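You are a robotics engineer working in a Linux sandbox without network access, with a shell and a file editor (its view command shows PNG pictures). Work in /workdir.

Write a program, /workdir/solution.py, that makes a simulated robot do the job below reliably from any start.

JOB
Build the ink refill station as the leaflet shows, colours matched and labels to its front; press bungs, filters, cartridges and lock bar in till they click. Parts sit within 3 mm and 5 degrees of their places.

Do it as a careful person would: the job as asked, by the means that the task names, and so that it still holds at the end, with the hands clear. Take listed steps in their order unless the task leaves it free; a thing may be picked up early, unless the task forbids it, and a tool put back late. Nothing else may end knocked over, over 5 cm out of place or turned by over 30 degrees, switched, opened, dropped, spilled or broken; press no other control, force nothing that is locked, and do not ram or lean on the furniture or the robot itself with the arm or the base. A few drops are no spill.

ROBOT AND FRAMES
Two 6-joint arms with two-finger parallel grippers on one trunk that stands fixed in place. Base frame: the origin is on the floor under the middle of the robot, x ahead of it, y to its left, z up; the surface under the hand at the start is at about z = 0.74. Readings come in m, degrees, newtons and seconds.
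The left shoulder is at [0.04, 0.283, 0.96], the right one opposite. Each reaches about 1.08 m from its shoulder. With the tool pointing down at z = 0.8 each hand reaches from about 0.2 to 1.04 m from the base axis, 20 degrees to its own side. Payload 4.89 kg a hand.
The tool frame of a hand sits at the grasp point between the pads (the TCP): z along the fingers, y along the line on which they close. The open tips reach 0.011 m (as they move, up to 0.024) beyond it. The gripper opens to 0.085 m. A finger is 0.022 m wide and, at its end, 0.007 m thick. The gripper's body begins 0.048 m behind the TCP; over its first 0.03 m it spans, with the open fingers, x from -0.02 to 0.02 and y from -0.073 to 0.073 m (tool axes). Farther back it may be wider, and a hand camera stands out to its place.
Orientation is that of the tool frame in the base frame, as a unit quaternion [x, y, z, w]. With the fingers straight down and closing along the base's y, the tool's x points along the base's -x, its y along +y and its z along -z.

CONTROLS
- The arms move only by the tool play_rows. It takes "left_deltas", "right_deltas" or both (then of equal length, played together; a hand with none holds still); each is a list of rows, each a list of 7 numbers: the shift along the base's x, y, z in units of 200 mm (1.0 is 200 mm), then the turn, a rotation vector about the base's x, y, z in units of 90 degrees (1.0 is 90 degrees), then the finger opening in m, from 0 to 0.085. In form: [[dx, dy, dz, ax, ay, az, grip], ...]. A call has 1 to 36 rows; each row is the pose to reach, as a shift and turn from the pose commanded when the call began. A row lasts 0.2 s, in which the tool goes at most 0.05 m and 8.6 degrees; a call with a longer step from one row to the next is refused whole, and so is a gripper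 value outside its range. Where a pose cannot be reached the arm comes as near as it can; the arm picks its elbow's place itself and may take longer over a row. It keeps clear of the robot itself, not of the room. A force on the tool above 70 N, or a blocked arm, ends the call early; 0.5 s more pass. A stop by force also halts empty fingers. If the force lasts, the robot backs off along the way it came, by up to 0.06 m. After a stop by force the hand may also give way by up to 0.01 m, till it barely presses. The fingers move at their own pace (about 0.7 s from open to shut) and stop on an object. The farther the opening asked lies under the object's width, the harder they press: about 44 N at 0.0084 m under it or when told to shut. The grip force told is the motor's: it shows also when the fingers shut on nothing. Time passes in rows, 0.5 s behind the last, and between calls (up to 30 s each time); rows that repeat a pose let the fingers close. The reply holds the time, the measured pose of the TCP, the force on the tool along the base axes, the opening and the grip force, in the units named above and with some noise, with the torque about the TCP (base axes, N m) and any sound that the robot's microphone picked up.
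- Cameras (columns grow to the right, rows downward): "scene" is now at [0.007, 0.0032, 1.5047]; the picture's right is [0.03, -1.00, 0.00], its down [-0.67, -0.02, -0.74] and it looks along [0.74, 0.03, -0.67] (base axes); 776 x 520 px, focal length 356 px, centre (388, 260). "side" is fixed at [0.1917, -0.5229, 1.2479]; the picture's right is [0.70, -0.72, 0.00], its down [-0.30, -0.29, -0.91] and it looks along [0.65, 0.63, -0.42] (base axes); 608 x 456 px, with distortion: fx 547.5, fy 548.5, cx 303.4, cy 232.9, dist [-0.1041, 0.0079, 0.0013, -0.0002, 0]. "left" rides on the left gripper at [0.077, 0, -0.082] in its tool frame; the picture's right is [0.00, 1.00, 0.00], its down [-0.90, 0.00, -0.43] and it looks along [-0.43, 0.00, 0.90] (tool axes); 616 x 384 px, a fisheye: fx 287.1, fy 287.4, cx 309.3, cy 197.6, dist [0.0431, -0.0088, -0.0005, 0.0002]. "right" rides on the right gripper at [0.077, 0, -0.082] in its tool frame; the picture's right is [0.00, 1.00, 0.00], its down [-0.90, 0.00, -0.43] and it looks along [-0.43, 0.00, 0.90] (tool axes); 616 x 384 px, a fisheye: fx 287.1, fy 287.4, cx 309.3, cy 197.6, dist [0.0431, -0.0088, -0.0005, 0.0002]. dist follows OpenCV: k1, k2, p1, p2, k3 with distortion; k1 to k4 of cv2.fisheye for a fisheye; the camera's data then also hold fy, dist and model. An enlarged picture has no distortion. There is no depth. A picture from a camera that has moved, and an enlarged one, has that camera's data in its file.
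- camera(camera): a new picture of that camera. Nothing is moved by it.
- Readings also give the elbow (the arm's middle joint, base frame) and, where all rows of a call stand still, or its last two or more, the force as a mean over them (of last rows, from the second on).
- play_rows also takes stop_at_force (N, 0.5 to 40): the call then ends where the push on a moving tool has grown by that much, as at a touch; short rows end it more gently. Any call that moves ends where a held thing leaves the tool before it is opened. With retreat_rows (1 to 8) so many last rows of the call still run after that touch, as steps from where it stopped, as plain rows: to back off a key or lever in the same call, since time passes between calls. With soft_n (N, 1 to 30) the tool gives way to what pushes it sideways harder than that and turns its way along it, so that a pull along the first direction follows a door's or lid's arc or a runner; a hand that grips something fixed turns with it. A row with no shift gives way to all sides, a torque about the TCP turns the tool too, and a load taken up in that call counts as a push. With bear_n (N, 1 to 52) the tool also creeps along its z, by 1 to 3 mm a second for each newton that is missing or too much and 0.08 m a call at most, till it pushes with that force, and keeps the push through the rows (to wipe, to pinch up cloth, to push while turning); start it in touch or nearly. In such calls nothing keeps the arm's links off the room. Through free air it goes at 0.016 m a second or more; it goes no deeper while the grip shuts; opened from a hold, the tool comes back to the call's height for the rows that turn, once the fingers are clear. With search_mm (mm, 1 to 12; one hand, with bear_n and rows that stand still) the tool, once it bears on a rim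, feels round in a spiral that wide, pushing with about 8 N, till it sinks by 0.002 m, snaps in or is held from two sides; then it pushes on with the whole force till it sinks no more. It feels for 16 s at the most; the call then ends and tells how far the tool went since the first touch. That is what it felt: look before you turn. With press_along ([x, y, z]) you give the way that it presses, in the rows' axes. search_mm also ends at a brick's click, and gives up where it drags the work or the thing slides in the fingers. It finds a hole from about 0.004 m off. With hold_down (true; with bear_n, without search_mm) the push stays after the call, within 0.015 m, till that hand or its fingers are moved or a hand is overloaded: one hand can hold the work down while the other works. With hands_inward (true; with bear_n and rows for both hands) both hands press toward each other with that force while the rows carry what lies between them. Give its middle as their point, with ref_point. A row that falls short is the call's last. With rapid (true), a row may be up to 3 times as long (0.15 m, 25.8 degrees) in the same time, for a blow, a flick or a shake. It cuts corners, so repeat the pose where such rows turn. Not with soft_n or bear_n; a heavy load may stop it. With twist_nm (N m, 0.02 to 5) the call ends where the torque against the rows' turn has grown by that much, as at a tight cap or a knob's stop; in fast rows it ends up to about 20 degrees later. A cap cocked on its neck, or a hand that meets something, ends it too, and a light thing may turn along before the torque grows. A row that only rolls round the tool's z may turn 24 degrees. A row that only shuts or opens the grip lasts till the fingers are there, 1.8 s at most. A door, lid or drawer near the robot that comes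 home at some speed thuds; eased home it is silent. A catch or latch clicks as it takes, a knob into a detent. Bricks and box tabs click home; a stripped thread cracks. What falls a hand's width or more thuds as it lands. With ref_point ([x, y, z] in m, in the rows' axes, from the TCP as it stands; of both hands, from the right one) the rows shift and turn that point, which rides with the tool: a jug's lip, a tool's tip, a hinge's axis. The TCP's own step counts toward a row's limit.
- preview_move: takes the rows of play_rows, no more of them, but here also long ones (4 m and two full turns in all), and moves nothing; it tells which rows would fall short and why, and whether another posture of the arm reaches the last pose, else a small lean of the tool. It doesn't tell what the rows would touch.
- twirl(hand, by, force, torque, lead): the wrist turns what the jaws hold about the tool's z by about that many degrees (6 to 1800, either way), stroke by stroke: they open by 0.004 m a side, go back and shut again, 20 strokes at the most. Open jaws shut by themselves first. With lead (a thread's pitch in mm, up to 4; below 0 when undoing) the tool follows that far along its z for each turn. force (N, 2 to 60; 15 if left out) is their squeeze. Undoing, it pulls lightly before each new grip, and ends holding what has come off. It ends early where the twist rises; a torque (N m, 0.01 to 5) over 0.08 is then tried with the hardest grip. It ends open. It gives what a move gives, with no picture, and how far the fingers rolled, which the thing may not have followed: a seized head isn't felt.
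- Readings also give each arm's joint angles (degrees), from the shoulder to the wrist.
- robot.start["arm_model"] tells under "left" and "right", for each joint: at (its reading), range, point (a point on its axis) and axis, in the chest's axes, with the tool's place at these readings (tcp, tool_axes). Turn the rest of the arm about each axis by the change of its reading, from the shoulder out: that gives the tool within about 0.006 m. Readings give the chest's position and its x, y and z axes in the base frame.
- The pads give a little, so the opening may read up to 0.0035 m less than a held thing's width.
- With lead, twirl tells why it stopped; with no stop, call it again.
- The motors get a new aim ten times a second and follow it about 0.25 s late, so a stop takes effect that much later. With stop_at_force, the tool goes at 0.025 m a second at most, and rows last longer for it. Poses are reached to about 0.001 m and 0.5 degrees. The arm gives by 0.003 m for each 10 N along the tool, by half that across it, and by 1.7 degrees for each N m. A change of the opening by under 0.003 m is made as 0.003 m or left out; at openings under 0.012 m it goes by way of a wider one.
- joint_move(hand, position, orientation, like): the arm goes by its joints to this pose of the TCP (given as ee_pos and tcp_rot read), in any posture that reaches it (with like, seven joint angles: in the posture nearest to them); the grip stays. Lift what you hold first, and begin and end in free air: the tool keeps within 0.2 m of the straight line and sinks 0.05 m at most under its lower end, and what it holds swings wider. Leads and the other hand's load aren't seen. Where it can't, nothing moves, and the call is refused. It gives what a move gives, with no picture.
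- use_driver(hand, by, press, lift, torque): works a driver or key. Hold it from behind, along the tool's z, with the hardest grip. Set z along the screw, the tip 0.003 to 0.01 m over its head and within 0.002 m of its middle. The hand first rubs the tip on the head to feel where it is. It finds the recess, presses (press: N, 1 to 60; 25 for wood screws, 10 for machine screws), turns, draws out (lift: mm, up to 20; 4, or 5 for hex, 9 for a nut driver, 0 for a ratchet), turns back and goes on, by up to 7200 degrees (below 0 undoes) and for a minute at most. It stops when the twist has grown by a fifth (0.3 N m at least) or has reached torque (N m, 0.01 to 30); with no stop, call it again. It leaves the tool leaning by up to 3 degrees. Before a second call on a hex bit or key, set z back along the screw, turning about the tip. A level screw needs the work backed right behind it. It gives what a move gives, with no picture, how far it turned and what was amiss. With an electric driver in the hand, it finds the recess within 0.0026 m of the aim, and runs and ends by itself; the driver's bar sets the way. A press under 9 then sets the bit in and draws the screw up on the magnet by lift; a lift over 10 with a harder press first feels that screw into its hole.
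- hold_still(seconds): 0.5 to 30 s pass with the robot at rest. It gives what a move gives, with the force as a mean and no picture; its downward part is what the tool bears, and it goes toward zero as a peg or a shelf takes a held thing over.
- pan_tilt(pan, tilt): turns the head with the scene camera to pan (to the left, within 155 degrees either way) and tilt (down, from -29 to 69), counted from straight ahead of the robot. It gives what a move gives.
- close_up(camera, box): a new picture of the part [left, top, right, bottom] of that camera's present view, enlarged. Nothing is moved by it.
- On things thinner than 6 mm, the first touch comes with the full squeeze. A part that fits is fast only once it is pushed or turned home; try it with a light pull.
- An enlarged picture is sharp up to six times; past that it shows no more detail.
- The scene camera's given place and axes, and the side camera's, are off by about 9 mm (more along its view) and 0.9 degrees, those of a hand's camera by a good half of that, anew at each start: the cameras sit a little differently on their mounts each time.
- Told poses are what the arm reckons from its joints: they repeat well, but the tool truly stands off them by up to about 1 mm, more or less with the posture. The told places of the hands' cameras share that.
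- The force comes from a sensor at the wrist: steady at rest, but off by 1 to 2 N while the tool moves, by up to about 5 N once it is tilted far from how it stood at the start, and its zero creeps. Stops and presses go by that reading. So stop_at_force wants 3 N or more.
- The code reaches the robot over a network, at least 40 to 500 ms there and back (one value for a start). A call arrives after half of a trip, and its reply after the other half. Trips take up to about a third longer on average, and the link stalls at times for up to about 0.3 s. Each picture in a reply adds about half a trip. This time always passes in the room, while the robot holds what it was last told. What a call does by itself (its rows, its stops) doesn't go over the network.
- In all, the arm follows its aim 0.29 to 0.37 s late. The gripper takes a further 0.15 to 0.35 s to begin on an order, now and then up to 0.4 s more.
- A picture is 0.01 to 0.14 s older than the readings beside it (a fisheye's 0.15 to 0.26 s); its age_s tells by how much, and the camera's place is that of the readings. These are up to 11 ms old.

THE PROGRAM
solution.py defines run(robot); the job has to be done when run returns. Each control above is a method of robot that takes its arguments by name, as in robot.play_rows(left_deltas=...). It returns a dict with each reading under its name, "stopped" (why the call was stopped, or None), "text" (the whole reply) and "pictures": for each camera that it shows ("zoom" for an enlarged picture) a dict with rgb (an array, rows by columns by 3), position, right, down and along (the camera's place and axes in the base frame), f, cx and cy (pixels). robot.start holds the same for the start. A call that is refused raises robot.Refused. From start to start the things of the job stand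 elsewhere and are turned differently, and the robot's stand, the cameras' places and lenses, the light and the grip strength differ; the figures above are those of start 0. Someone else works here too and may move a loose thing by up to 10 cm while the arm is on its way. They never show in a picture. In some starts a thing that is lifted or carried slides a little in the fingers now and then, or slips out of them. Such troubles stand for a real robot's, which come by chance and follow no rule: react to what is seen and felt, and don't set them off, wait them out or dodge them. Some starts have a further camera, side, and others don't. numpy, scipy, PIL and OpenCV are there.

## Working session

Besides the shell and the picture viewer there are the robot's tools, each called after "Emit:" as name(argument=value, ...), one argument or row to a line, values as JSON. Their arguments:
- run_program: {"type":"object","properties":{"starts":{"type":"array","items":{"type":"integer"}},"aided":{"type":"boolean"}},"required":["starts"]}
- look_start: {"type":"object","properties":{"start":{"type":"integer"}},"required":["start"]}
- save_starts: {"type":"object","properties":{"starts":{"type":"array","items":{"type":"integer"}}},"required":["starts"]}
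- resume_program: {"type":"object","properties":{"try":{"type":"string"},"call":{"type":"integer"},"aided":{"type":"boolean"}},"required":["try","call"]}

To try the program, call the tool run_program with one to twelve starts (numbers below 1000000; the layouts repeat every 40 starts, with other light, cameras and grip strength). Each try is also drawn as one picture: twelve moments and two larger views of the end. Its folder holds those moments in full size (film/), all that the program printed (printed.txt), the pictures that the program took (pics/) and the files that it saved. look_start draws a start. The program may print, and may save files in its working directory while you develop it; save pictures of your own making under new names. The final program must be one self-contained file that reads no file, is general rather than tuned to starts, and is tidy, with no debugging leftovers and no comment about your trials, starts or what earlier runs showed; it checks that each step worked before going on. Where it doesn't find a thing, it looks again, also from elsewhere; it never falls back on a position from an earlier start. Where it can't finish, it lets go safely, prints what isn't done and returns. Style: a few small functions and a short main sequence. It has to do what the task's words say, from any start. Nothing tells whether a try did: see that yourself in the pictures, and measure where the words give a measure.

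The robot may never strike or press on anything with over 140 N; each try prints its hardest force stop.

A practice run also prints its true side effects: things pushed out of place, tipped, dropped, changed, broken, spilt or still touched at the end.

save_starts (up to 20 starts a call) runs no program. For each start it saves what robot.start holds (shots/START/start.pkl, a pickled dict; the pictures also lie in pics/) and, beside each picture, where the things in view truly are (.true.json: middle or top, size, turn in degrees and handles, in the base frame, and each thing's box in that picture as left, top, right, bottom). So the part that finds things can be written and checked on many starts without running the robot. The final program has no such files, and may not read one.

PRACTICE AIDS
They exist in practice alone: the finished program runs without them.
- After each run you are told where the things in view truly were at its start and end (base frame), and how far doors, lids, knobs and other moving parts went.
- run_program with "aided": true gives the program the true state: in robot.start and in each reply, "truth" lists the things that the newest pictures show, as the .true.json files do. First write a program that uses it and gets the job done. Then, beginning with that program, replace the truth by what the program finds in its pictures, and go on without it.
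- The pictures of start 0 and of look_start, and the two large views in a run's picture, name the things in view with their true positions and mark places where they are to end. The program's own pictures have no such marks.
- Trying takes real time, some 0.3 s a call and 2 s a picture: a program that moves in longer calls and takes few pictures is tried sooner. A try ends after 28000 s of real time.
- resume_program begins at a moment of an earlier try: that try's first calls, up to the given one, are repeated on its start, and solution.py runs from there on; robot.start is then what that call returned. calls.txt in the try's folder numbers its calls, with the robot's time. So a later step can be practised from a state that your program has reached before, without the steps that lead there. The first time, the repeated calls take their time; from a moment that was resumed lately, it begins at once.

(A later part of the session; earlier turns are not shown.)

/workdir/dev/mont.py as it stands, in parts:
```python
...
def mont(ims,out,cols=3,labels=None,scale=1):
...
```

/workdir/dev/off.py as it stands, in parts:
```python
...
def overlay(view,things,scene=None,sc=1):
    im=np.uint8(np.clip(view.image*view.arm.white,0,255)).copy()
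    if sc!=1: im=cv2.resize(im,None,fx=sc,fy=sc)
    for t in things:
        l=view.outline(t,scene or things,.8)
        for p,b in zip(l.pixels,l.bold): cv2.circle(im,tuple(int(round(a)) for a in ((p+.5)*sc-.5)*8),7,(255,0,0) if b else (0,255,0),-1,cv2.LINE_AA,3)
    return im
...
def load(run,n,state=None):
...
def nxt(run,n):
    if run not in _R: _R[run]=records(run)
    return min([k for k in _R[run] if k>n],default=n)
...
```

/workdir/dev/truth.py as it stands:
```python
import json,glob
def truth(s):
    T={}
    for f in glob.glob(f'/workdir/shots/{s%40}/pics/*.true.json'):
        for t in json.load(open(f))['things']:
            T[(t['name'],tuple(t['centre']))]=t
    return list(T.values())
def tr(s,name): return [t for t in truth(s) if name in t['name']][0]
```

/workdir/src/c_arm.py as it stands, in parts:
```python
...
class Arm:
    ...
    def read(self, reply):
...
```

Emit:
run_program(
  starts=[100,101,102,103,104,105,106,107,108,109,110,111],
)

```text
start 100: the program ran to its end; ended at 698 s after 336 calls; force stops 0; side effects: none; picture: runs/010_start100/film.png
truly, at the start (base frame, m): refill station base middle [0.952, 0.056, 0.779], turned -72.0 degrees; black ink tank middle [0.856, 0.328, 0.779], turned -84.0 degrees; cyan ink tank middle [0.747, 0.195, 0.779], turned -112.0 degrees; magenta ink tank middle [0.808, 0.409, 0.779], turned -75.0 degrees; yellow ink tank middle [0.765, 0.29, 0.779], turned -110.0 degrees; clear dust hood middle [0.955, 0.333, 0.772], turned -104.0 degrees; black rubber bung middle [0.886, -0.17, 0.758], turned -96.0 degrees; white air filter middle [0.926, -0.138, 0.76], turned -96.0 degrees; black refill cartridge middle [0.685, -0.172, 0.761], turned -68.0 degrees; cyan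 rubber bung middle [0.878, -0.242, 0.758], turned -96.0 degrees; white air filter middle [0.922, -0.174, 0.76], turned -96.0 degrees; cyan refill cartridge middle [0.77, -0.022, 0.761], turned -56.0 degrees; magenta rubber bung middle [0.89, -0.134, 0.758], turned -96.0 degrees; white air filter middle [0.918, -0.21, 0.76], turned -96.0 degrees; magenta refill cartridge middle [0.786, -0.117, 0.761], turned -117.0 degrees; yellow rubber bung middle [0.882, -0.206, 0.758], turned -96.0 degrees
truly, at the end (base frame, m): refill station base middle [0.694, 0.054, 0.779], turned -90.0 degrees; black ink tank middle [0.734, 0.105, 0.793], turned -90.0 degrees; cyan ink tank middle [0.734, 0.071, 0.793], turned -90.0 degrees; magenta ink tank middle [0.734, 0.037, 0.793], turned -90.0 degrees; yellow ink tank middle [0.734, 0.003, 0.793], turned -90.0 degrees; clear dust hood middle [0.733, 0.053, 0.84], turned -90.0 degrees; black rubber bung middle [0.722, 0.105, 0.834], turned -89.0 degrees; white air filter middle [0.748, 0.003, 0.837], turned -105.0 degrees; black refill cartridge middle [0.649, 0.105, 0.775], turned -90.0 degrees; cyan rubber bung middle [0.722, 0.071, 0.834], turned -88.0 degrees; white air filter middle [0.748, 0.071, 0.837], turned -90.0 degrees; cyan refill cartridge middle [0.65, 0.071, 0.775], turned -90.0 degrees; magenta rubber bung middle [0.722, 0.037, 0.835], turned -104.0 degrees; white air filter middle [0.748, 0.105, 0.837], turned -75.0 degrees; magenta refill cartridge middle [0.65, 0.037, 0.775], turned -89.0 degrees; yellow rubber bung middle [0.722, 0.003, 0.834], turned -91.0 degrees
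LOST filter of the magenta tank it slipped out of the fingers call 227

start 101: the program ran to its end; ended at 746 s after 334 calls; force stops 0; side effects: none; picture: runs/010_start101/film.png
truly, at the start (base frame, m): refill station base middle [0.938, 0.071, 0.779], turned -81.0 degrees; black ink tank middle [0.749, 0.243, 0.779], turned -73.0 degrees; cyan ink tank middle [0.838, 0.215, 0.779], turned -72.0 degrees; magenta ink tank middle [0.785, 0.375, 0.779], turned -71.0 degrees; yellow ink tank middle [0.861, 0.296, 0.779], turned -104.0 degrees; clear dust hood middle [0.981, 0.299, 0.772], turned -103.0 degrees; black rubber bung middle [0.884, -0.171, 0.758], turned -81.0 degrees; white air filter middle [0.914, -0.13, 0.76], turned -81.0 degrees; black refill cartridge middle [0.705, -0.19, 0.761], turned -111.0 degrees; cyan rubber bung middle [0.896, -0.242, 0.758], turned -81.0 degrees; white air filter middle [0.92, -0.165, 0.76], turned -81.0 degrees; cyan refill cartridge middle [0.808, -0.14, 0.761], turned -61.0 degrees; magenta rubber bung middle [0.878, -0.135, 0.758], turned -81.0 degrees; white air filter middle [0.925, -0.201, 0.76], turned -81.0 degrees; magenta refill cartridge middle [0.771, -0.06, 0.761], turned -63.0 degrees; yellow rubber bung middle [0.89, -0.206, 0.758], turned -81.0 degrees
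truly, at the end (base frame, m): refill station base middle [0.697, 0.056, 0.779], turned -90.0 degrees; black ink tank middle [0.738, 0.108, 0.793], turned -90.0 degrees; cyan ink tank middle [0.738, 0.074, 0.793], turned -90.0 degrees; magenta ink tank middle [0.738, 0.04, 0.793], turned -90.0 degrees; yellow ink tank middle [0.738, 0.006, 0.793], turned -90.0 degrees; clear dust hood middle [0.737, 0.056, 0.84], turned -90.0 degrees; black rubber bung middle [0.726, 0.108, 0.834], turned -76.0 degrees; white air filter middle [0.752, 0.006, 0.837], turned -91.0 degrees; black refill cartridge middle [0.653, 0.107, 0.775], turned -90.0 degrees; cyan rubber bung middle [0.726, 0.074, 0.834], turned -75.0 degrees; white air filter middle [0.752, 0.04, 0.837], turned -91.0 degrees; cyan refill cartridge middle [0.653, 0.073, 0.775], turned -90.0 degrees; magenta rubber bung middle [0.726, 0.04, 0.834], turned -74.0 degrees; white air filter middle [0.752, 0.108, 0.837], turned -90.0 degrees; magenta refill cartridge middle [0.653, 0.039, 0.775], turned -90.0 degrees; yellow rubber bung middle [0.726, 0.006, 0.834], turned -74.0 degrees

start 102: the program ran to its end; ended at 792 s after 344 calls; force stops 0; side effects: none; picture: runs/010_start102/film.png
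truly, at the start (base frame, m): refill station base middle [0.909, 0.048, 0.779], turned -84.0 degrees; black ink tank middle [0.764, 0.277, 0.779], turned -103.0 degrees; cyan ink tank middle [0.741, 0.1, 0.779], turned -54.0 degrees; magenta ink tank middle [0.765, 0.4, 0.779], turned -116.0 degrees; yellow ink tank middle [0.87, 0.208, 0.779], turned -51.0 degrees; clear dust hood middle [0.959, 0.29, 0.772], turned -85.0 degrees; black rubber bung middle [0.899, -0.193, 0.758], turned -93.0 degrees; white air filter middle [0.937, -0.158, 0.76], turned -93.0 degrees; black refill cartridge middle [0.757, -0.119, 0.761], turned -51.0 degrees; cyan rubber bung middle [0.896, -0.265, 0.758], turned -93.0 degrees; white air filter middle [0.935, -0.194, 0.76], turned -93.0 degrees; cyan refill cartridge middle [0.738, -0.047, 0.761], turned -88.0 degrees; magenta rubber bung middle [0.901, -0.157, 0.758], turned -93.0 degrees; white air filter middle [0.934, -0.23, 0.76], turned -93.0 degrees; magenta refill cartridge middle [0.938, -0.088, 0.761], turned -109.0 degrees; yellow rubber bung middle [0.898, -0.229, 0.758], turned -93.0 degrees
truly, at the end (base frame, m): refill station base middle [0.697, 0.056, 0.779], turned -90.0 degrees; black ink tank middle [0.737, 0.108, 0.793], turned -90.0 degrees; cyan ink tank middle [0.738, 0.073, 0.793], turned -90.0 degrees; magenta ink tank middle [0.738, 0.04, 0.793], turned -90.0 degrees; yellow ink tank middle [0.738, 0.006, 0.793], turned -90.0 degrees; clear dust hood middle [0.737, 0.056, 0.84], turned -90.0 degrees; black rubber bung middle [0.725, 0.107, 0.834], turned -92.0 degrees; white air filter middle [0.752, 0.006, 0.837], turned -91.0 degrees; black refill cartridge middle [0.653, 0.107, 0.775], turned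 -90.0 degrees; cyan rubber bung middle [0.726, 0.073, 0.834], turned -91.0 degrees; white air filter middle [0.752, 0.073, 0.837], turned -91.0 degrees; cyan refill cartridge middle [0.653, 0.073, 0.775], turned -90.0 degrees; magenta rubber bung middle [0.726, 0.04, 0.834], turned -89.0 degrees; white air filter middle [0.752, 0.04, 0.837], turned -90.0 degrees; magenta refill cartridge middle [0.653, 0.039, 0.775], turned -90.0 degrees; yellow rubber bung middle [0.726, 0.006, 0.834], turned -87.0 degrees

start 103: the program ran to its end; ended at 775 s after 348 calls; force stops 0; side effects: none; picture: runs/010_start103/film.png
truly, at the start (base frame, m): refill station base middle [0.954, 0.047, 0.779], turned -92.0 degrees; black ink tank middle [0.741, 0.222, 0.779], turned -108.0 degrees; cyan ink tank middle [0.717, 0.108, 0.779], turned -119.0 degrees; magenta ink tank middle [0.962, 0.446, 0.779], turned -99.0 degrees; yellow ink tank middle [0.854, 0.309, 0.779], turned -97.0 degrees; clear dust hood middle [0.962, 0.266, 0.772], turned -111.0 degrees; black rubber bung middle [0.892, -0.131, 0.758], turned -91.0 degrees; black refill cartridge middle [0.687, -0.229, 0.761], turned -97.0 degrees; cyan rubber bung middle [0.891, -0.203, 0.758], turned -91.0 degrees; white air filter middle [0.928, -0.132, 0.76], turned -91.0 degrees; cyan refill cartridge middle [0.805, -0.151, 0.761], turned -93.0 degrees; magenta rubber bung middle [0.893, -0.095, 0.758], turned -91.0 degrees; white air filter middle [0.928, -0.167, 0.76], turned -91.0 degrees; magenta refill cartridge middle [0.808, -0.074, 0.761], turned -62.0 degrees; yellow rubber bung middle [0.892, -0.167, 0.758], turned -91.0 degrees; white air filter middle [0.927, -0.203, 0.76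], turned -91.0 degrees
truly, at the end (base frame, m): refill station base middle [0.694, 0.055, 0.779], turned -90.0 degrees; black ink tank middle [0.735, 0.106, 0.793], turned -90.0 degrees; cyan ink tank middle [0.735, 0.072, 0.793], turned -90.0 degrees; magenta ink tank middle [0.735, 0.038, 0.793], turned -90.0 degrees; yellow ink tank middle [0.735, 0.004, 0.793], turned -90.0 degrees; clear dust hood middle [0.734, 0.054, 0.84], turned -90.0 degrees; black rubber bung middle [0.723, 0.106, 0.834], turned -92.0 degrees; white air filter middle [0.749, 0.004, 0.837], turned -91.0 degrees; black refill cartridge middle [0.651, 0.106, 0.775], turned -90.0 degrees; cyan rubber bung middle [0.723, 0.072, 0.834], turned -90.0 degrees; white air filter middle [0.749, 0.038, 0.837], turned -92.0 degrees; cyan refill cartridge middle [0.651, 0.072, 0.775], turned -90.0 degrees; magenta rubber bung middle [0.723, 0.038, 0.834], turned -89.0 degrees; white air filter middle [0.749, 0.106, 0.837], turned -92.0 degrees; magenta refill cartridge middle [0.65, 0.038, 0.775], turned -90.0 degrees; yellow rubber bung middle [0.723, 0.004, 0.834], turned -87.0 degrees

start 104: the program ran to its end; ended at 782 s after 316 calls; force stops 0; side effects: none; picture: runs/010_start104/film.png
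truly, at the start (base frame, m): refill station base middle [0.876, 0.06, 0.779], turned -74.0 degrees; black ink tank middle [0.758, 0.271, 0.779], turned -103.0 degrees; cyan ink tank middle [0.879, 0.226, 0.779], turned -84.0 degrees; magenta ink tank middle [0.721, 0.388, 0.779], turned -59.0 degrees; yellow ink tank middle [0.873, 0.312, 0.779], turned -112.0 degrees; clear dust hood middle [0.996, 0.316, 0.772], turned -98.0 degrees; black rubber bung middle [0.909, -0.162, 0.758], turned -87.0 degrees; white air filter middle [0.943, -0.124, 0.76], turned -87.0 degrees; black refill cartridge middle [0.748, -0.137, 0.761], turned -95.0 degrees; cyan rubber bung middle [0.912, -0.234, 0.758], turned -87.0 degrees; white air filter middle [0.945, -0.16, 0.76], turned -87.0 degrees; cyan refill cartridge middle [0.831, -0.14, 0.761], turned -85.0 degrees; magenta rubber bung middle [0.907, -0.126, 0.758], turned -87.0 degrees; white air filter middle [0.946, -0.196, 0.76], turned -87.0 degrees; magenta refill cartridge middle [0.846, -0.079, 0.761], turned -90.0 degrees; yellow rubber bung middle [0.91, -0.198, 0.758], turned -87.0 degrees
truly, at the end (base frame, m): refill station base middle [0.698, 0.056, 0.779], turned -90.0 degrees; black ink tank middle [0.738, 0.107, 0.793], turned -90.0 degrees; cyan ink tank middle [0.738, 0.073, 0.793], turned -90.0 degrees; magenta ink tank middle [0.738, 0.039, 0.793], turned -90.0 degrees; yellow ink tank middle [0.738, 0.005, 0.793], turned -90.0 degrees; clear dust hood middle [0.738, 0.056, 0.84], turned -90.0 degrees; black rubber bung middle [0.726, 0.107, 0.834], turned -89.0 degrees; white air filter middle [0.752, 0.039, 0.837], turned -89.0 degrees; black refill cartridge middle [0.654, 0.107, 0.775],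 turned -90.0 degrees; cyan rubber bung middle [0.726, 0.073, 0.834], turned -88.0 degrees; white air filter middle [0.752, 0.073, 0.837], turned -90.0 degrees; cyan refill cartridge middle [0.654, 0.073, 0.775], turned -90.0 degrees; magenta rubber bung middle [0.726, 0.039, 0.834], turned -89.0 degrees; white air filter middle [0.752, 0.107, 0.837], turned -90.0 degrees; magenta refill cartridge middle [0.654, 0.039, 0.775], turned -90.0 degrees; yellow rubber bung middle [0.791, -0.063, 0.75], turned -82.0 degrees
LOST yellow bung it slipped out of the fingers call 169

start 105: the program ran to its end; ended at 703 s after 344 calls; force stops 0; side effects: none; picture: runs/010_start105/film.png
truly, at the start (base frame, m): refill station base middle [0.856, 0.046, 0.779], turned -99.0 degrees; black ink tank middle [0.747, 0.237, 0.779], turned -80.0 degrees; cyan ink tank middle [0.705, 0.118, 0.779], turned -102.0 degrees; magenta ink tank middle [0.787, 0.425, 0.779], turned -110.0 degrees; yellow ink tank middle [0.876, 0.242, 0.779], turned -69.0 degrees; clear dust hood middle [0.971, 0.303, 0.772], turned -101.0 degrees; black rubber bung middle [0.905, -0.171, 0.758], turned -90.0 degrees; white air filter middle [0.941, -0.135, 0.76], turned -90.0 degrees; black refill cartridge middle [0.778, -0.264, 0.761], turned -64.0 degrees; cyan rubber bung middle [0.905, -0.243, 0.758], turned -90.0 degrees; white air filter middle [0.941, -0.171, 0.76], turned -90.0 degrees; cyan refill cartridge middle [0.842, -0.143, 0.761], turned -60.0 degrees; magenta rubber bung middle [0.905, -0.135, 0.758], turned -90.0 degrees; white air filter middle [0.941, -0.207, 0.76], turned -90.0 degrees; magenta refill cartridge middle [0.685, 0.031, 0.761], turned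 -64.0 degrees; yellow rubber bung middle [0.905, -0.207, 0.758], turned -90.0 degrees
truly, at the end (base frame, m): refill station base middle [0.697, 0.056, 0.779], turned -90.0 degrees; black ink tank middle [0.738, 0.107, 0.793], turned -90.0 degrees; cyan ink tank middle [0.738, 0.073, 0.793], turned -90.0 degrees; magenta ink tank middle [0.738, 0.039, 0.793], turned -90.0 degrees; yellow ink tank middle [0.738, 0.006, 0.793], turned -90.0 degrees; clear dust hood middle [0.737, 0.056, 0.84], turned -90.0 degrees; black rubber bung middle [0.726, 0.108, 0.834], turned -90.0 degrees; white air filter middle [0.752, 0.006, 0.837], turned -120.0 degrees; black refill cartridge middle [0.654, 0.107, 0.775], turned -90.0 degrees; cyan rubber bung middle [0.906, -0.244, 0.758], turned -83.0 degrees; white air filter middle [0.752, 0.073, 0.837], turned -89.0 degrees; cyan refill cartridge middle [0.843, -0.15, 0.748], turned -61.0 degrees; magenta rubber bung middle [0.726, 0.039, 0.834], turned -90.0 degrees; white air filter middle [0.752, 0.107, 0.837], turned -90.0 degrees; magenta refill cartridge middle [0.653, 0.039, 0.775], turned -90.0 degrees; yellow rubber bung middle [0.726, 0.006, 0.834], turned -89.0 degrees
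LOST cyan bung it slipped out of the fingers call 167
LOST cyan cartridge it slipped out of the fingers call 278

start 106: the program ran to its end; ended at 708 s after 339 calls; force stops 0; side effects: none; picture: runs/010_start106/film.png
truly, at the start (base frame, m): refill station base middle [0.897, 0.051, 0.779], turned -78.0 degrees; black ink tank middle [0.767, 0.303, 0.779], turned -75.0 degrees; cyan ink tank middle [0.849, 0.209, 0.779], turned -100.0 degrees; magenta ink tank middle [0.943, 0.451, 0.779], turned -116.0 degrees; yellow ink tank middle [0.86, 0.287, 0.779], turned -59.0 degrees; clear dust hood middle [0.956, 0.312, 0.772], turned -79.0 degrees; black rubber bung middle [0.902, -0.18, 0.758], turned -85.0 degrees; white air filter middle [0.935, -0.141, 0.76], turned -85.0 degrees; black refill cartridge middle [0.738, -0.15, 0.761], turned -70.0 degrees; cyan rubber bung middle [0.909, -0.252, 0.758], turned -85.0 degrees; white air filter middle [0.938, -0.177, 0.76], turned -85.0 degrees; cyan refill cartridge middle [0.724, -0.095, 0.761], turned -111.0 degrees; magenta rubber bung middle [0.899, -0.144, 0.758], turned -85.0 degrees; white air filter middle [0.942, -0.212, 0.76], turned -85.0 degrees; magenta refill cartridge middle [0.693, -0.009, 0.761], turned -60.0 degrees; yellow rubber bung middle [0.906, -0.216, 0.758], turned -85.0 degrees
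truly, at the end (base frame, m): refill station base middle [0.696, 0.054, 0.779], turned -89.0 degrees; black ink tank middle [0.736, 0.106, 0.793], turned -89.0 degrees; cyan ink tank middle [0.736, 0.072, 0.793], turned -89.0 degrees; magenta ink tank middle [0.737, 0.038, 0.793], turned -89.0 degrees; yellow ink tank middle [0.737, 0.004, 0.793], turned -89.0 degrees; clear dust hood middle [0.735, 0.055, 0.84], turned -89.0 degrees; black rubber bung middle [0.724, 0.106, 0.834], turned -89.0 degrees; white air filter middle [0.751, 0.004, 0.837], turned -90.0 degrees; black refill cartridge middle [0.651, 0.105, 0.775], turned -89.0 degrees; cyan rubber bung middle [0.724, 0.072, 0.834], turned -89.0 degrees; white air filter middle [0.751, 0.038, 0.837], turned -90.0 degrees; cyan refill cartridge middle [0.652, 0.071, 0.775], turned -89.0 degrees; magenta rubber bung middle [0.725, 0.038, 0.835], turned -88.0 degrees; white air filter middle [0.75, 0.106, 0.837], turned -89.0 degrees; magenta refill cartridge middle [0.652, 0.037, 0.775], turned -89.0 degrees; yellow rubber bung middle [0.725, 0.004, 0.834], turned -87.0 degrees

start 107: the program ran to its end; ended at 656 s after 316 calls; force stops 0; side effects: none; picture: runs/010_start107/film.png
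truly, at the start (base frame, m): refill station base middle [0.94, 0.08, 0.779], turned -94.0 degrees; black ink tank middle [0.731, 0.247, 0.779], turned -86.0 degrees; cyan ink tank middle [0.74, 0.131, 0.779], turned -114.0 degrees; magenta ink tank middle [0.906, 0.418, 0.779], turned -120.0 degrees; yellow ink tank middle [0.806, 0.26, 0.779], turned -84.0 degrees; clear dust hood middle [0.928, 0.282, 0.772], turned -96.0 degrees; black rubber bung middle [0.896, -0.159, 0.758], turned -103.0 degrees; white air filter middle [0.939, -0.131, 0.76], turned -103.0 degrees; black refill cartridge middle [0.777, -0.236, 0.761], turned -87.0 degrees; cyan rubber bung middle [0.88, -0.229, 0.758], turned -103.0 degrees; white air filter middle [0.931, -0.166, 0.76], turned -103.0 degrees; cyan refill cartridge middle [0.717, -0.111, 0.761], turned -59.0 degrees; magenta rubber bung middle [0.903, -0.123, 0.758], turned -103.0 degrees; white air filter middle [0.923, -0.201, 0.76], turned -103.0 degrees; magenta refill cartridge middle [0.76, -0.06, 0.761], turned -104.0 degrees; yellow rubber bung middle [0.888, -0.194, 0.758], turned -103.0 degrees
truly, at the end (base frame, m): refill station base middle [0.699, 0.057, 0.779], turned -90.0 degrees; black ink tank middle [0.739, 0.108, 0.793], turned -90.0 degrees; cyan ink tank middle [0.739, 0.074, 0.793], turned -91.0 degrees; magenta ink tank middle [0.739, 0.04, 0.793], turned -90.0 degrees; yellow ink tank middle [0.805, 0.261, 0.779], turned -83.0 degrees; clear dust hood middle [0.738, 0.056, 0.84], turned -90.0 degrees; black rubber bung middle [0.727, 0.108, 0.835], turned -104.0 degrees; white air filter middle [0.939, -0.131, 0.76], turned -103.0 degrees; black refill cartridge middle [0.655, 0.108, 0.775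], turned -90.0 degrees; cyan rubber bung middle [0.727, 0.074, 0.835], turned -103.0 degrees; white air filter middle [0.753, 0.073, 0.837], turned -122.0 degrees; cyan refill cartridge middle [0.655, 0.074, 0.775], turned -91.0 degrees; magenta rubber bung middle [0.727, 0.04, 0.834], turned -104.0 degrees; white air filter middle [0.753, 0.108, 0.837], turned -90.0 degrees; magenta refill cartridge middle [0.654, 0.04, 0.775], turned -90.0 degrees; yellow rubber bung middle [0.888, -0.194, 0.758], turned -103.0 degrees
LOST yellow tank it slipped out of the fingers call 136

start 108: the program ran to its end; ended at 787 s after 345 calls; force stops 0; side effects: none; picture: runs/010_start108/film.png
truly, at the start (base frame, m): refill station base middle [0.874, 0.058, 0.779], turned -95.0 degrees; black ink tank middle [0.824, 0.328, 0.779], turned -91.0 degrees; cyan ink tank middle [0.873, 0.208, 0.779], turned -77.0 degrees; magenta ink tank middle [0.851, 0.381, 0.779], turned -88.0 degrees; yellow ink tank middle [0.811, 0.269, 0.779], turned -86.0 degrees; clear dust hood middle [0.976, 0.336, 0.772], turned -96.0 degrees; black rubber bung middle [0.89, -0.173, 0.758], turned -96.0 degrees; white air filter middle [0.929, -0.141, 0.76], turned -96.0 degrees; black refill cartridge middle [0.724, -0.254, 0.761], turned -86.0 degrees; cyan rubber bung middle [0.883, -0.244, 0.758], turned -96.0 degrees; white air filter middle [0.926, -0.176, 0.76], turned -96.0 degrees; cyan refill cartridge middle [0.823, -0.144, 0.761], turned -113.0 degrees; magenta rubber bung middle [0.894, -0.137, 0.758], turned -96.0 degrees; white air filter middle [0.922, -0.212, 0.76], turned -96.0 degrees; magenta refill cartridge middle [0.731, 0.009, 0.761],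 turned -65.0 degrees; yellow rubber bung middle [0.886, -0.209, 0.758], turned -96.0 degrees
truly, at the end (base frame, m): refill station base middle [0.697, 0.056, 0.779], turned -90.0 degrees; black ink tank middle [0.738, 0.107, 0.793], turned -90.0 degrees; cyan ink tank middle [0.738, 0.073, 0.793], turned -90.0 degrees; magenta ink tank middle [0.738, 0.039, 0.793], turned -90.0 degrees; yellow ink tank middle [0.737, 0.004, 0.793], turned -90.0 degrees; clear dust hood middle [0.737, 0.056, 0.84], turned -90.0 degrees; black rubber bung middle [0.726, 0.107, 0.834], turned -89.0 degrees; white air filter middle [0.752, 0.039, 0.837], turned -105.0 degrees; black refill cartridge middle [0.654, 0.107, 0.775], turned -90.0 degrees; cyan rubber bung middle [0.726, 0.073, 0.834], turned -90.0 degrees; white air filter middle [0.752, 0.073, 0.837], turned -115.0 degrees; cyan refill cartridge middle [0.653, 0.073, 0.775], turned -90.0 degrees; magenta rubber bung middle [0.726, 0.039, 0.834], turned -105.0 degrees; white air filter middle [0.751, 0.004, 0.837], turned -106.0 degrees; magenta refill cartridge middle [0.653, 0.039, 0.775], turned -90.0 degrees; yellow rubber bung middle [0.725, 0.005, 0.834], turned -82.0 degrees

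start 109: the program ran to its end; ended at 720 s after 323 calls; force stops 0; side effects: none; picture: runs/010_start109/film.png
truly, at the start (base frame, m): refill station base middle [0.916, 0.06, 0.779], turned -79.0 degrees; black ink tank middle [0.763, 0.331, 0.779], turned -84.0 degrees; cyan ink tank middle [0.755, 0.195, 0.779], turned -72.0 degrees; magenta ink tank middle [0.729, 0.267, 0.779], turned -86.0 degrees; yellow ink tank middle [0.859, 0.307, 0.779], turned -80.0 degrees; clear dust hood middle [0.978, 0.341, 0.772], turned -93.0 degrees; black rubber bung middle [0.903, -0.175, 0.758], turned -85.0 degrees; white air filter middle [0.936, -0.136, 0.76], turned -85.0 degrees; black refill cartridge middle [0.717, -0.238, 0.761], turned -54.0 degrees; cyan rubber bung middle [0.909, -0.247, 0.758], turned -85.0 degrees; white air filter middle [0.939, -0.172, 0.76], turned -85.0 degrees; cyan refill cartridge middle [0.716, -0.056, 0.761], turned -80.0 degrees; magenta rubber bung middle [0.9, -0.139, 0.758], turned -85.0 degrees; white air filter middle [0.942, -0.208, 0.76], turned -85.0 degrees; magenta refill cartridge middle [0.739, -0.006, 0.761], turned -66.0 degrees; yellow rubber bung middle [0.906, -0.211, 0.758], turned -85.0 degrees
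truly, at the end (base frame, m): refill station base middle [0.697, 0.055, 0.779], turned -90.0 degrees; black ink tank middle [0.764, 0.331, 0.779], turned -84.0 degrees; cyan ink tank middle [0.738, 0.073, 0.793], turned -90.0 degrees; magenta ink tank middle [0.738, 0.038, 0.793], turned -90.0 degrees; yellow ink tank middle [0.738, 0.005, 0.793], turned -90.0 degrees; clear dust hood middle [0.737, 0.056, 0.84], turned -90.0 degrees; black rubber bung middle [0.903, -0.175, 0.758], turned -85.0 degrees; white air filter middle [0.752, 0.005, 0.837], turned -91.0 degrees; black refill cartridge middle [0.653, 0.106, 0.775], turned -90.0 degrees; cyan rubber bung middle [0.726, 0.072, 0.834], turned -89.0 degrees; white air filter middle [0.752, 0.038, 0.837], turned -90.0 degrees; cyan refill cartridge middle [0.653, 0.072, 0.775], turned -90.0 degrees; magenta rubber bung middle [0.726, 0.039, 0.835], turned -74.0 degrees; white air filter middle [0.942, -0.208, 0.76], turned -85.0 degrees; magenta refill cartridge middle [0.653, 0.038, 0.775], turned -90.0 degrees; yellow rubber bung middle [0.726, 0.005, 0.834], turned -87.0 degrees
LOST black tank it slipped out of the fingers call 94

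start 110: the program ran to its end; ended at 703 s after 334 calls; force stops 0; side effects: none; picture: runs/010_start110/film.png
truly, at the start (base frame, m): refill station base middle [0.902, 0.076, 0.779], turned -84.0 degrees; black ink tank middle [0.814, 0.347, 0.779], turned -86.0 degrees; cyan ink tank middle [0.751, 0.173, 0.779], turned -90.0 degrees; magenta ink tank middle [0.852, 0.446, 0.779], turned -86.0 degrees; yellow ink tank middle [0.802, 0.267, 0.779], turned -97.0 degrees; clear dust hood middle [0.936, 0.33, 0.772], turned -76.0 degrees; black rubber bung middle [0.884, -0.179, 0.758], turned -95.0 degrees; white air filter middle [0.923, -0.146, 0.76], turned -95.0 degrees; black refill cartridge middle [0.751, -0.206, 0.761], turned -56.0 degrees; cyan rubber bung middle [0.878, -0.251, 0.758], turned -95.0 degrees; white air filter middle [0.92, -0.182, 0.76], turned -95.0 degrees; cyan refill cartridge middle [0.728, -0.121, 0.761], turned -78.0 degrees; magenta rubber bung middle [0.887, -0.143, 0.758], turned -95.0 degrees; white air filter middle [0.917, -0.218, 0.76], turned -95.0 degrees; magenta refill cartridge middle [0.813, -0.127, 0.761], turned -104.0 degrees; yellow rubber bung middle [0.881, -0.215, 0.758], turned -95.0 degrees
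truly, at the end (base frame, m): refill station base middle [0.696, 0.056, 0.779], turned -90.0 degrees; black ink tank middle [0.736, 0.107, 0.793], turned -90.0 degrees; cyan ink tank middle [0.736, 0.073, 0.793], turned -90.0 degrees; magenta ink tank middle [0.736, 0.039, 0.793], turned -90.0 degrees; yellow ink tank middle [0.736, 0.005, 0.793], turned -90.0 degrees; clear dust hood middle [0.736, 0.056, 0.84], turned -90.0 degrees; black rubber bung middle [0.724, 0.107, 0.834], turned -87.0 degrees; white air filter middle [0.75, 0.039, 0.837], turned -105.0 degrees; black refill cartridge middle [0.652, 0.107, 0.775], turned -90.0 degrees; cyan rubber bung middle [0.724, 0.073, 0.834], turned -89.0 degrees; white air filter middle [0.75, 0.073, 0.837], turned -90.0 degrees; cyan refill cartridge middle [0.652, 0.073, 0.775], turned -90.0 degrees; magenta rubber bung middle [0.724, 0.039, 0.834], turned -90.0 degrees; white air filter middle [0.75, 0.107, 0.837], turned -74.0 degrees; magenta refill cartridge middle [0.651, 0.039, 0.775], turned -90.0 degrees; yellow rubber bung middle [0.724, 0.005, 0.834], turned -91.0 degrees

start 111: the program ran to its end; ended at 798 s after 341 calls; force stops 0; side effects: none; picture: runs/010_start111/film.png
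truly, at the start (base frame, m): refill station base middle [0.885, 0.052, 0.779], turned -104.0 degrees; black ink tank middle [0.752, 0.213, 0.779], turned -74.0 degrees; cyan ink tank middle [0.736, 0.129, 0.779], turned -115.0 degrees; magenta ink tank middle [0.726, 0.307, 0.779], turned -93.0 degrees; yellow ink tank middle [0.818, 0.318, 0.779], turned -80.0 degrees; clear dust hood middle [0.969, 0.302, 0.772], turned -87.0 degrees; black rubber bung middle [0.899, -0.149, 0.758], turned -91.0 degrees; white air filter middle [0.936, -0.114, 0.76], turned -91.0 degrees; black refill cartridge middle [0.775, -0.233, 0.761], turned -73.0 degrees; cyan rubber bung middle [0.898, -0.221, 0.758], turned -91.0 degrees; white air filter middle [0.935, -0.15, 0.76], turned -91.0 degrees; cyan refill cartridge middle [0.7, -0.084, 0.761], turned -121.0 degrees; magenta rubber bung middle [0.9, -0.113, 0.758], turned -91.0 degrees; white air filter middle [0.935, -0.186, 0.76], turned -91.0 degrees; magenta refill cartridge middle [0.822, -0.108, 0.761], turned -94.0 degrees; yellow rubber bung middle [0.899, -0.185, 0.758], turned -91.0 degrees
truly, at the end (base frame, m): refill station base middle [0.695, 0.056, 0.779], turned -91.0 degrees; black ink tank middle [0.736, 0.107, 0.793], turned -91.0 degrees; cyan ink tank middle [0.735, 0.073, 0.793], turned -91.0 degrees; magenta ink tank middle [0.735, 0.038, 0.793], turned -91.0 degrees; yellow ink tank middle [0.735, 0.005, 0.793], turned -90.0 degrees; clear dust hood middle [0.735, 0.056, 0.84], turned -91.0 degrees; black rubber bung middle [0.724, 0.107, 0.834], turned -90.0 degrees; white air filter middle [0.749, 0.004, 0.837], turned -92.0 degrees; black refill cartridge middle [0.652, 0.107, 0.775],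 turned -90.0 degrees; cyan rubber bung middle [0.723, 0.073, 0.834], turned -91.0 degrees; white air filter middle [0.749, 0.038, 0.837], turned -92.0 degrees; cyan refill cartridge middle [0.651, 0.073, 0.775], turned -91.0 degrees; magenta rubber bung middle [0.723, 0.039, 0.835], turned -91.0 degrees; white air filter middle [0.75, 0.107, 0.837], turned -91.0 degrees; magenta refill cartridge middle [0.651, 0.039, 0.775], turned -90.0 degrees; yellow rubber bung middle [0.723, 0.005, 0.834], turned -90.0 degrees
```

```bash
cd /workdir; for s in $(seq 100 111); do echo "== $s $(tail -1 runs/010_start$s/log.txt)"; grep -E "SEEK|SET_ASIDE" runs/010_start$s/log.txt | cut -c1-40 | tr '\n' ';'; echo; grep "  push" runs/010_start$s/log.txt | awk '{printf "%s%s ", $(NF-1), ($NF=="True"?"":"n")}'; echo; done; for s in 100 104 105 107 109; do grep -B2 SETBACK runs/010_start$s/log.txt | cut -c1-260; done
```

```text
== 100 END real 1074 cpu 56
SET_ASIDE ['cyan cartridge'] real 229 cp;
0.1n 0.3n 0.3n -0.2n 0.2 -0.1 -0.3 0.2 0.7 0.2 0.5 -0.4 -0.6 -0.4 -0.3 -0.0 -0.2n 
== 101 END real 1138 cpu 57
SET_ASIDE ['magenta cartridge'] real 243;
0.2n -0.0n -0.4n 3.6n 0.1 -0.4 -0.3 -0.0 0.8 0.3 0.4 0.3 -0.8 -0.7 2.6 -0.5 -0.1 0.0n 
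== 102 END real 1248 cpu 57
SET_ASIDE ['cyan tank'] real 245 cpu 33;SET_ASIDE ['cyan cartridge'] real 269 cp;
0.1n 0.2n 0.1n 0.0n -0.2 0.2 0.1 -0.3 1.1 0.2 0.5 0.3 -0.4 -0.3 -0.1 -0.8 -0.1 0.0n 
== 103 END real 1170 cpu 58
SET_ASIDE ['cyan tank'] real 249 cpu 33;SET_ASIDE ['magenta cartridge'] real 272;
-0.0n -0.1n -0.5n 0.1n 0.1 0.5 0.1 -0.1 0.3 0.4 0.6 0.8 -0.2 -0.3 -0.4 -0.1 3.6n -0.1n 
== 104 END real 1176 cpu 53

2.5n 2.9n 0.3n 3.3n -0.2 0.3 0.0 0.5 0.3 0.2 -0.7 -0.8 -0.4 -0.5 -0.5 0.2 -0.2n 
== 105 END real 1109 cpu 58
SET_ASIDE ['cyan tank'] real 238 cpu 34;SET_ASIDE ['magenta cartridge'] real 259;
0.2n 0.1n 0.1n -0.2n -0.4 -0.6 -0.1 0.5 0.6 0.3 0.6 -0.4 -0.5 -0.4 0.6 -0.3n 
== 106 END real 1131 cpu 56
SET_ASIDE ['magenta cartridge'] real 237;
0.2n -0.3n 0.1n -0.2n 0.3 0.2 0.2 -0.2 0.7 0.7 0.6 0.7 -0.2 -0.3 -0.5 -0.5 0.4 0.1n 
== 107 END real 1008 cpu 56
SET_ASIDE ['cyan tank'] real 236 cpu 36;SET_ASIDE ['magenta cartridge'] real 255;
0.0n 0.1n -0.2n -0.2 1.8 0.2 0.5 0.6 0.2 -0.5 -0.2 -0.2 1.5 0.0 -0.2n 
== 108 END real 1169 cpu 65
SET_ASIDE ['magenta cartridge'] real 245;SEEK ['hood'] real 1115 cpu 62;
-0.2n 2.6n 0.0n -0.1n -0.4 -0.1 -0.3 0.9 0.6 1.1 -0.0 0.0 4.3 -0.3 -0.3 -0.5 0.2 0.2n 
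== 109 END real 1091 cpu 65
SET_ASIDE ['cyan cartridge'] real 269 cp;SET_ASIDE ['magenta cartridge'] real 293;SEEK ['hood'] real 1046 cpu 61;
-0.0n -0.2n -0.1n 0.2 1.9 0.3 0.4 0.2 0.5 -0.1 -0.2 -0.3 -0.2 0.2 -0.1n 
== 110 END real 1090 cpu 61
SET_ASIDE ['cyan tank'] real 240 cpu 38;
-0.2n -0.0n 0.2n -0.1n -0.3 0.2 -0.1 0.4 0.6 0.3 0.5 0.3 0.1 -0.3 -0.3 -0.3 0.1 0.2n 
== 111 END real 1231 cpu 61
SET_ASIDE ['cyan tank'] real 270 cpu 37;
-0.1n 0.4n 0.2n 0.0n 0.2 0.3 -1.0 -0.2 0.2 0.6 0.3 0.4 -0.4 -0.3 -0.6 -0.3 -0.1 -0.1n 
   #226 t462 r n2 [ 911.7 -245.2  784.2] F [0.4, -0.2, 0.0] w18.0  
   #227 t464 r n4 [ 912.  -245.3  804.9] F [0.2, -0.1, -0.4] w0.0  {'stopped': 'stopped in row 4 (right hand): the held thing left the tool; the commanded pose is now the meas'}
SETBACK it slipped out of the fingers
   #168 t424 r n4 [ 909.3 -199.3  803.5] F [-0.2, -0.2, -0.5] w14.8  
   #169 t428 r n13 [740.3 -13.7 897.8] F [-0.5, 0.2, -0.5] w0.0  {'stopped': 'stopped in row 12 (right hand): the held thing left the tool; the commanded pose is now the mea', 'heard': 'thud'}
SETBACK it slipped out of the fingers
   #166 t351 r n4 [ 903.5 -244.2  800.9] F [0.4, -0.4, 0.6] w15.2  
   #167 t352 r n16 [ 903.6 -244.1  894.3] F [0.6, 0.3, 0.6] w0.0  {'stopped': 'stopped in row 4 (right hand): the held thing left the tool; the commanded pose is now the meas'}
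SETBACK it slipped out of the fingers
--
   #277 t558 r n4 [ 842.6 -143.1  808.5] F [1.0, 0.1, 0.6] w16.0  
   #278 t560 r n15 [784.4 -75.4 914.4] F [1.4, 0.1, 1.8] w0.0  {'stopped': 'stopped in row 8 (right hand): the held thing left the tool; the commanded pose is now the meas', 'heard': 'thud'}
SETBACK it slipped out of the fingers
   #135 t295 l n4 [806.4 259.9 830.7] F [-0.1, 0.5, -1.1] w52.0  
   #136 t297 l n13 [802.1 242.4 924.2] F [0.4, -0.5, 0.2] w35.2  {'stopped': 'stopped in row 5 (left hand): the held thing left the tool; the commanded pose is now the measu'}
SETBACK it slipped out of the fingers
   #93 t237 l n4 [762.4 330.8 829.8] F [-0.3, 0.6, -1.6] w52.0  
   #94 t238 l n12 [758.4 298.2 907.6] F [0.5, 0.7, -0.5] w12.5  {'stopped': 'stopped in row 6 (left hand): the held thing left the tool; the commanded pose is now the measu', 'heard': 'thud'}
SETBACK it slipped out of the fingers
```

```bash
cd /workdir && show(){ awk "/INSTALL \['$2'\]/{f=1;c=0} f{print; if(/INSTALL/&&c++)exit}" runs/010_start$1/log.txt | cut -c1-200; }; show 103 'lock bar'; show 101 'yellow tank' | tail -12; show 108 'black cartridge' | tail -12;  show 107 'cyan bung' | tail -12; show 108 hood | head -12
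```

```text
INSTALL ['lock bar'] real 1077 cpu 55
  plan lock bar ('right', 50.0, '[1029.9 -159.1 771.3 -0.0 -25.0 -0.1]', '[647.0 55.3 827.7 -0.1 -25.0 -0.6]')
   #318 t708 l n20 [ 479.7  430.  1001.5] F [0.5, -0.1, -0.6] w50.8  
   #319 t712 r n12 [ 769.3 -287.2  897.6] F [-1.4, -0.3, 0.1] w57.7  
   #320 t715 r n12 [1029.8 -159.1  803.5] F [-1.9, -0.6, 0.0] w57.7  
  refit #321 lock bar True 0.63/130 d [0.5 0.5 0.0 0.0 0.0 0.0] now [1034.1 -158.6 740.0 0.0 0.0 -0.1]
   #322 t718 r n10 [1029.9 -158.5  772.1] F [-1.3, -0.3, 0.6] w57.7 {'stop_at_force': 10} 
   #323 t721 r n2 [1029.8 -158.6  772.6] F [-0.7, -0.5, 1.7] w50.0  
   #324 t722 r n4 [1029.7 -158.3  791.8] F [-1.4, -0.5, -0.5] w50.0  
   #325 t727 r n19 [646.8  55.2 899.3] F [-0.7, -0.3, -0.1] w50.0  
  refit #326 base True 0.61/373 d [-0.1 0.1 0.0 0.0 0.0 0.2] now [694.7 54.8 740.0 0.0 0.0 -0.5]
   #327 t731 r n12 [646.3  55.1 844.4] F [-1.2, -0.6, 0.0] w50.0 {'stop_at_force': 6} 
  refit #328 base True 0.73/340 d [0.1 0.0 0.0 0.0 0.0 0.0] now [694.7 54.9 740.0 0.0 0.0 -0.4]
  refit #328 lock bar True 0.54/119 d [-0.8 0.9 1.0 -0.4 0.7 -0.9] now [10.1 0.9 28.9 1.1 -154.3 -0.9]
   #329 t736 r n16 [646.2  56.7 832.6] F [-2.4, -1.0, 1.2] w50.0 {'stop_at_force': 34} {'stopped': 'stopped in row 16 (right hand): the force on the tool changed by as much as was asked; the comm'}
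   #330 t737 r n2 [645.8  57.1 832.7] F [-1.7, -0.8, 1.0] w50.0  
  push lock bar short 3.6 False
   #331 t738 r n2 [645.8  57.1 832.7] F [-1.8, -0.8, 0.1] w55.6  
   #332 t740 r n5 [645.8  57.1 873. ] F [-0.9, -0.7, -0.2] w55.6  
  refit #333 base True 0.84/254 d [0.1 0.1 0.0 0.0 0.0 -0.0] now [694.9 55.0 740.0 0.0 0.0 -0.5]
  refit #333 lock bar False 0.45/72 d [1.8 1.1 0.0 0.0 0.0 -0.0] now [-44.1 0.0 56.4 0.0 0.0 0.0]
INSTALL ['hood'] real 1123 cpu 57
  refit #126 base True 0.58/286 d [-2.1 0.7 0.0 0.0 0.0 1.4] now [697.3 56.6 740.0 0.0 0.0 0.1]
   #127 t307 l n15 [738.1   6.5 855.2] F [0.2, 0.1, -1.1] w52.0 {'stop_at_force': 6} 
  refit #128 base True 0.56/240 d [-0.1 -0.2 0.0 0.0 0.0 0.1] now [697.2 56.4 740.0 0.0 0.0 0.2]
  refit #128 yellow tank True 0.54/140 d [-0.2 1.0 -3.2 0.9 0.2 0.1] now [-0.6 0.2 72.4 -126.8 127.1 -1.2]
   #129 t312 l n18 [737.5   6.2 828.3] F [-0.3, 0.9, 0.9] w52.0 {'stop_at_force': 12} {'stopped': 'stopped in row 18 (left hand): the force on the tool changed by as much as was asked; the comma'}
   #130 t313 l n2 [737.7   6.  829. ] F [-0.1, 0.7, -1.7] w52.0  
  push yellow tank short 3.6 False
   #131 t315 l n2 [737.7   6.  829.1] F [0.1, 0.7, -0.5] w58.5  
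   #132 t316 l n5 [737.4   5.9 869.3] F [-0.1, -0.2, -0.3] w58.5  
  refit #133 base True 0.57/247 d [1.9 0.3 0.0 0.0 0.0 -1.1] now [699.1 56.7 740.0 0.0 0.0 -0.9]
  refit #133 yellow tank False 0.50/133 d [-0.4 0.7 0.0 0.0 0.0 1.4] now [40.2 -51.1 14.0 0.0 0.0 0.0]
INSTALL ['black bung'] real 481 cpu 40
  refit #258 base True 0.81/359 d [0.5 0.1 0.0 0.0 0.0 0.0] now [697.7 55.5 740.0 0.0 0.0 -0.2]
   #259 t591 r n20 [653.9 106.6 827.9] F [0.6, 0.2, -0.5] w44.2 {'stop_at_force': 6} 
  refit #260 base True 0.67/232 d [-0.2 -0.4 0.0 0.0 0.0 0.0] now [697.5 55.1 740.0 0.0 0.0 -0.2]
  refit #260 black cartridge True 0.86/74 d [-0.1 1.1 -4.4 1.2 0.2 -0.0] now [1.1 -0.1 58.0 -126.6 -126.6 1.1]
   #261 t596 r n19 [654.2 107.5 812.1] F [-2.5, -0.5, 0.5] w44.2 {'stop_at_force': 34} {'stopped': 'stopped in row 19 (right hand): the force on the tool changed by as much as was asked; the comm', 'h
   #262 t597 r n2 [654.2 107.5 812.1] F [-2.2, -0.3, 0.1] w44.2  
  push black cartridge short 4.3 True
   #263 t599 r n2 [654.2 107.5 812.1] F [0.5, 0.5, -0.6] w50.9  
   #264 t601 r n5 [654.3 107.3 851.6] F [0.6, 0.3, -1.0] w50.9  
  refit #265 base True 0.77/300 d [0.1 0.4 0.0 0.0 0.0 0.0] now [697.6 55.4 740.0 0.0 0.0 -0.2]
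  refit #265 black cartridge True 0.88/66 d [0.1 0.7 0.0 0.0 0.0 -0.1] now [-44.0 51.9 14.0 0.0 0.0 -0.1]
INSTALL ['cyan cartridge'] real 924 cpu 56
  refit #164 base True 0.82/581 d [0.1 0.2 0.0 0.0 0.0 -0.1] now [698.4 56.5 740.0 0.0 0.0 -0.3]
   #165 t357 r n6 [727.2  72.6 874.5] F [0.1, 0.1, -0.1] w15.6 {'stop_at_force': 6} 
  refit #166 cyan tank True 0.70/113 d [0.2 0.1 0.0 0.0 0.0 -0.1] now [40.5 16.8 14.0 0.0 0.0 0.0]
  refit #166 cyan bung True 0.61/14 d [1.5 0.0 0.9 0.1 0.5 -0.0] now [2.0 -0.0 32.9 -179.9 -0.0 -0.8]
   #167 t361 r n16 [727.4  73.4 860.9] F [-5.7, -1.7, 30.1] w15.6 {'stop_at_force': 34} {'heard': 'snap'}
   #168 t362 r n2 [727.4  73.2 861. ] F [-0.2, -0.1, 4.7] w15.6  
  push cyan bung short 1.8 True
   #169 t364 r n2 [727.4  73.2 861. ] F [0.5, -0.1, 0.2] w21.3  
   #170 t366 r n5 [727.6  73.3 899.1] F [0.1, 0.2, -0.3] w21.3  
  refit #171 cyan tank True 0.81/135 d [-0.0 -0.1 0.0 0.0 0.0 0.0] now [40.5 16.7 14.0 0.0 0.0 0.0]
  refit #171 cyan bung True 0.92/28 d [0.5 0.0 0.0 0.0 0.0 1.5] now [-11.5 0.0 70.4 0.0 0.0 1.5]
INSTALL ['magenta bung'] real 578 cpu 44
INSTALL ['hood'] real 1103 cpu 62
  plan hood ('left', 50.0, '[974.3 335.1 813.5 -0.3 -5.0 -6.2]', '[736.3 55.5 881.5 -0.0 -5.0 -0.2]')
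   #325 t746 r n20 [ 479.5 -430.  1000.3] F [0.2, 0.3, -0.4] w56.0  
   #326 t752 l n21 [974.5 335.6 844.1] F [0.0, -0.4, 0.8] w57.9  
  refit #327 hood False 0.15/162 d [6.7 -15.6 0.0 0.0 0.0 -2.7] now [975.8 334.9 740.0 0.0 0.0 -6.2]
SEEK ['hood'] real 1115 cpu 62
   #328 t755 l n8 [940.3 336.1 920.5] F [0.6, -0.4, -0.1] w85.1  
  search #329 hood [968.9 247.8 740.0 0.0 0.0 170.8] [968.9 247.8 740.0 0.0 0.0 -9.2]
   #330 t760 l n8 [951.1 250.9 892.5] F [-0.1, 0.2, -0.6] w85.1  
  refit #331 hood True 0.96/178 d [-0.6 -0.0 0.0 0.0 0.0 0.1] now [969.4 247.8 740.0 0.0 0.0 171.0]
  plan hood ('left', 50.0, '[968.0 248.0 813.5 -0.4 -5.0 -9.0]', '[736.3 55.5 881.5 -0.0 -5.0 -0.2]')
   #332 t764 l n7 [967.3 248.8 843.4] F [0.4, 0.6, -0.1] w58.2  
```

```bash
cd /workdir && cat dev/mont.py; cat > dev/t1.py <<'E'
exec(open('/workdir/dev/off.py').read())
ims=[]
for n in 321,326,328,333:
    v,T=load('010_start103',n,nxt('010_start103',n) if n==321 else None)
    if n==321: v,T=load('010_start103',n)
    ims.append(overlay(v,[T['lock bar']],[t for t in T.values() if t.known]))
mont(ims,2)
E
python3 dev/t1.py; grep "#329" runs/010_start103/log.txt; grep -A12 "INSTALL \['lock bar" runs/010_start10[0126]/log.txt | grep -E "plan|stop_at_force': 34" | cut -c1-200
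```

```text
import sys,pickle,numpy as np
from PIL import Image,ImageDraw
def mont(ims,out,cols=3,labels=None,scale=1):
    ims=[Image.fromarray(i) if isinstance(i,np.ndarray) else i for i in ims]
    if scale!=1: ims=[i.resize((int(i.width*scale),int(i.height*scale)),Image.LANCZOS) for i in ims]
    w=max(i.width for i in ims);h=max(i.height for i in ims)
    M=Image.new('RGB',(w*min(cols,len(ims)),h*((len(ims)+cols-1)//cols)))
    for k,i in enumerate(ims):
        M.paste(i,(k%cols*w,k//cols*h))
        if labels is not None: ImageDraw.Draw(M).text((k%cols*w+3,k//cols*h+3),str(labels[k]),fill=(255,0,0))
    M.save(out)
if __name__=='__main__':
    L=pickle.load(open(sys.argv[1]+'/log.pkl','rb'))
    idx=[int(a) for a in sys.argv[3:]]
    mont([L[i]['rgb'] for i in idx],'/workdir/dev/m.png',int(sys.argv[2]),idx)
   #329 t736 r n16 [646.2  56.7 832.6] F [-2.4, -1.0, 1.2] w50.0 {'stop_at_force': 34} {'stopped': 'stopped in row 16 (right hand): the force on the tool changed by as much as was asked; the comm'}
runs/010_start100/log.txt-  plan lock bar ('right', 50.0, '[1029.0 -196.9 771.3 -0.2 -25.0 -1.1]', '[646.5 53.8 827.7 0.1 -25.0 0.3]')
runs/010_start100/log.txt-   #317 t660 r n16 [645.8  53.9 829.6] F [-1.8, -3.5, 25.1] w50.0 {'stop_at_force': 34} {'heard': 'snap'}
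runs/010_start101/log.txt-  plan lock bar ('right', 50.0, '[1044.2 -195.5 771.4 4.6 -24.7 20.8]', '[644.6 56.7 827.8 0.1 -25.0 0.2]')
runs/010_start101/log.txt-   #315 t705 r n16 [644.7  55.9 829.1] F [-1.2, -3.8, 27.1] w49.9 {'stop_at_force': 34} {'heard': 'snap'}
runs/010_start102/log.txt-  plan lock bar ('right', 50.0, '[992.1 -215.2 770.5 1.2 -15.0 9.2]', '[648.2 56.7 826.9 -0.0 -15.0 -0.0]')
runs/010_start102/log.txt-   #325 t751 r n16 [649.1  56.3 828. ] F [-2.8, -4.3, 26.3] w49.9 {'stop_at_force': 34} {'heard': 'snap'}
runs/010_start106/log.txt-  plan lock bar ('right', 50.0, '[990.9 -166.8 770.5 0.2 -15.0 1.8]', '[648.2 52.8 826.9 0.1 -15.0 0.6]')
runs/010_start106/log.txt-   #320 t671 r n16 [648.3  53.4 828.4] F [-5.8, -3.1, 27.0] w50.1 {'stop_at_force': 34} {'heard': 'snap'}Traceback (most recent call last):
    format = EXTENSION[ext]
             ~~~~~~~~~^^^^^
KeyError: ''

The above exception was the direct cause of the following exception:

Traceback (most recent call last):
  File "/workdir/dev/t1.py", line 7, in <module>
    mont(ims,2)
    ~~~~^^^^^^^
  File "/workdir/dev/mont.py", line 11, in mont
    M.save(out)
    ~~~~~~^^^^^
ValueError: unknown file extension: 
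```

```bash
cd /workdir && cat >> dev/off.py <<'E'
def show(ims,cols=3,labels=None,scale=1): mont(ims,'/workdir/dev/m.png',cols,labels,scale)
def known(T,*wo): return [t for t in T.values() if t.known and t not in wo]
def raw(v): return np.uint8(np.clip(v.image*v.arm.white,0,255))
E
sed -i 's/mont(ims,2)/show(ims,2)/' dev/t1.py; python3 dev/t1.py
```

```text
(no output)
```

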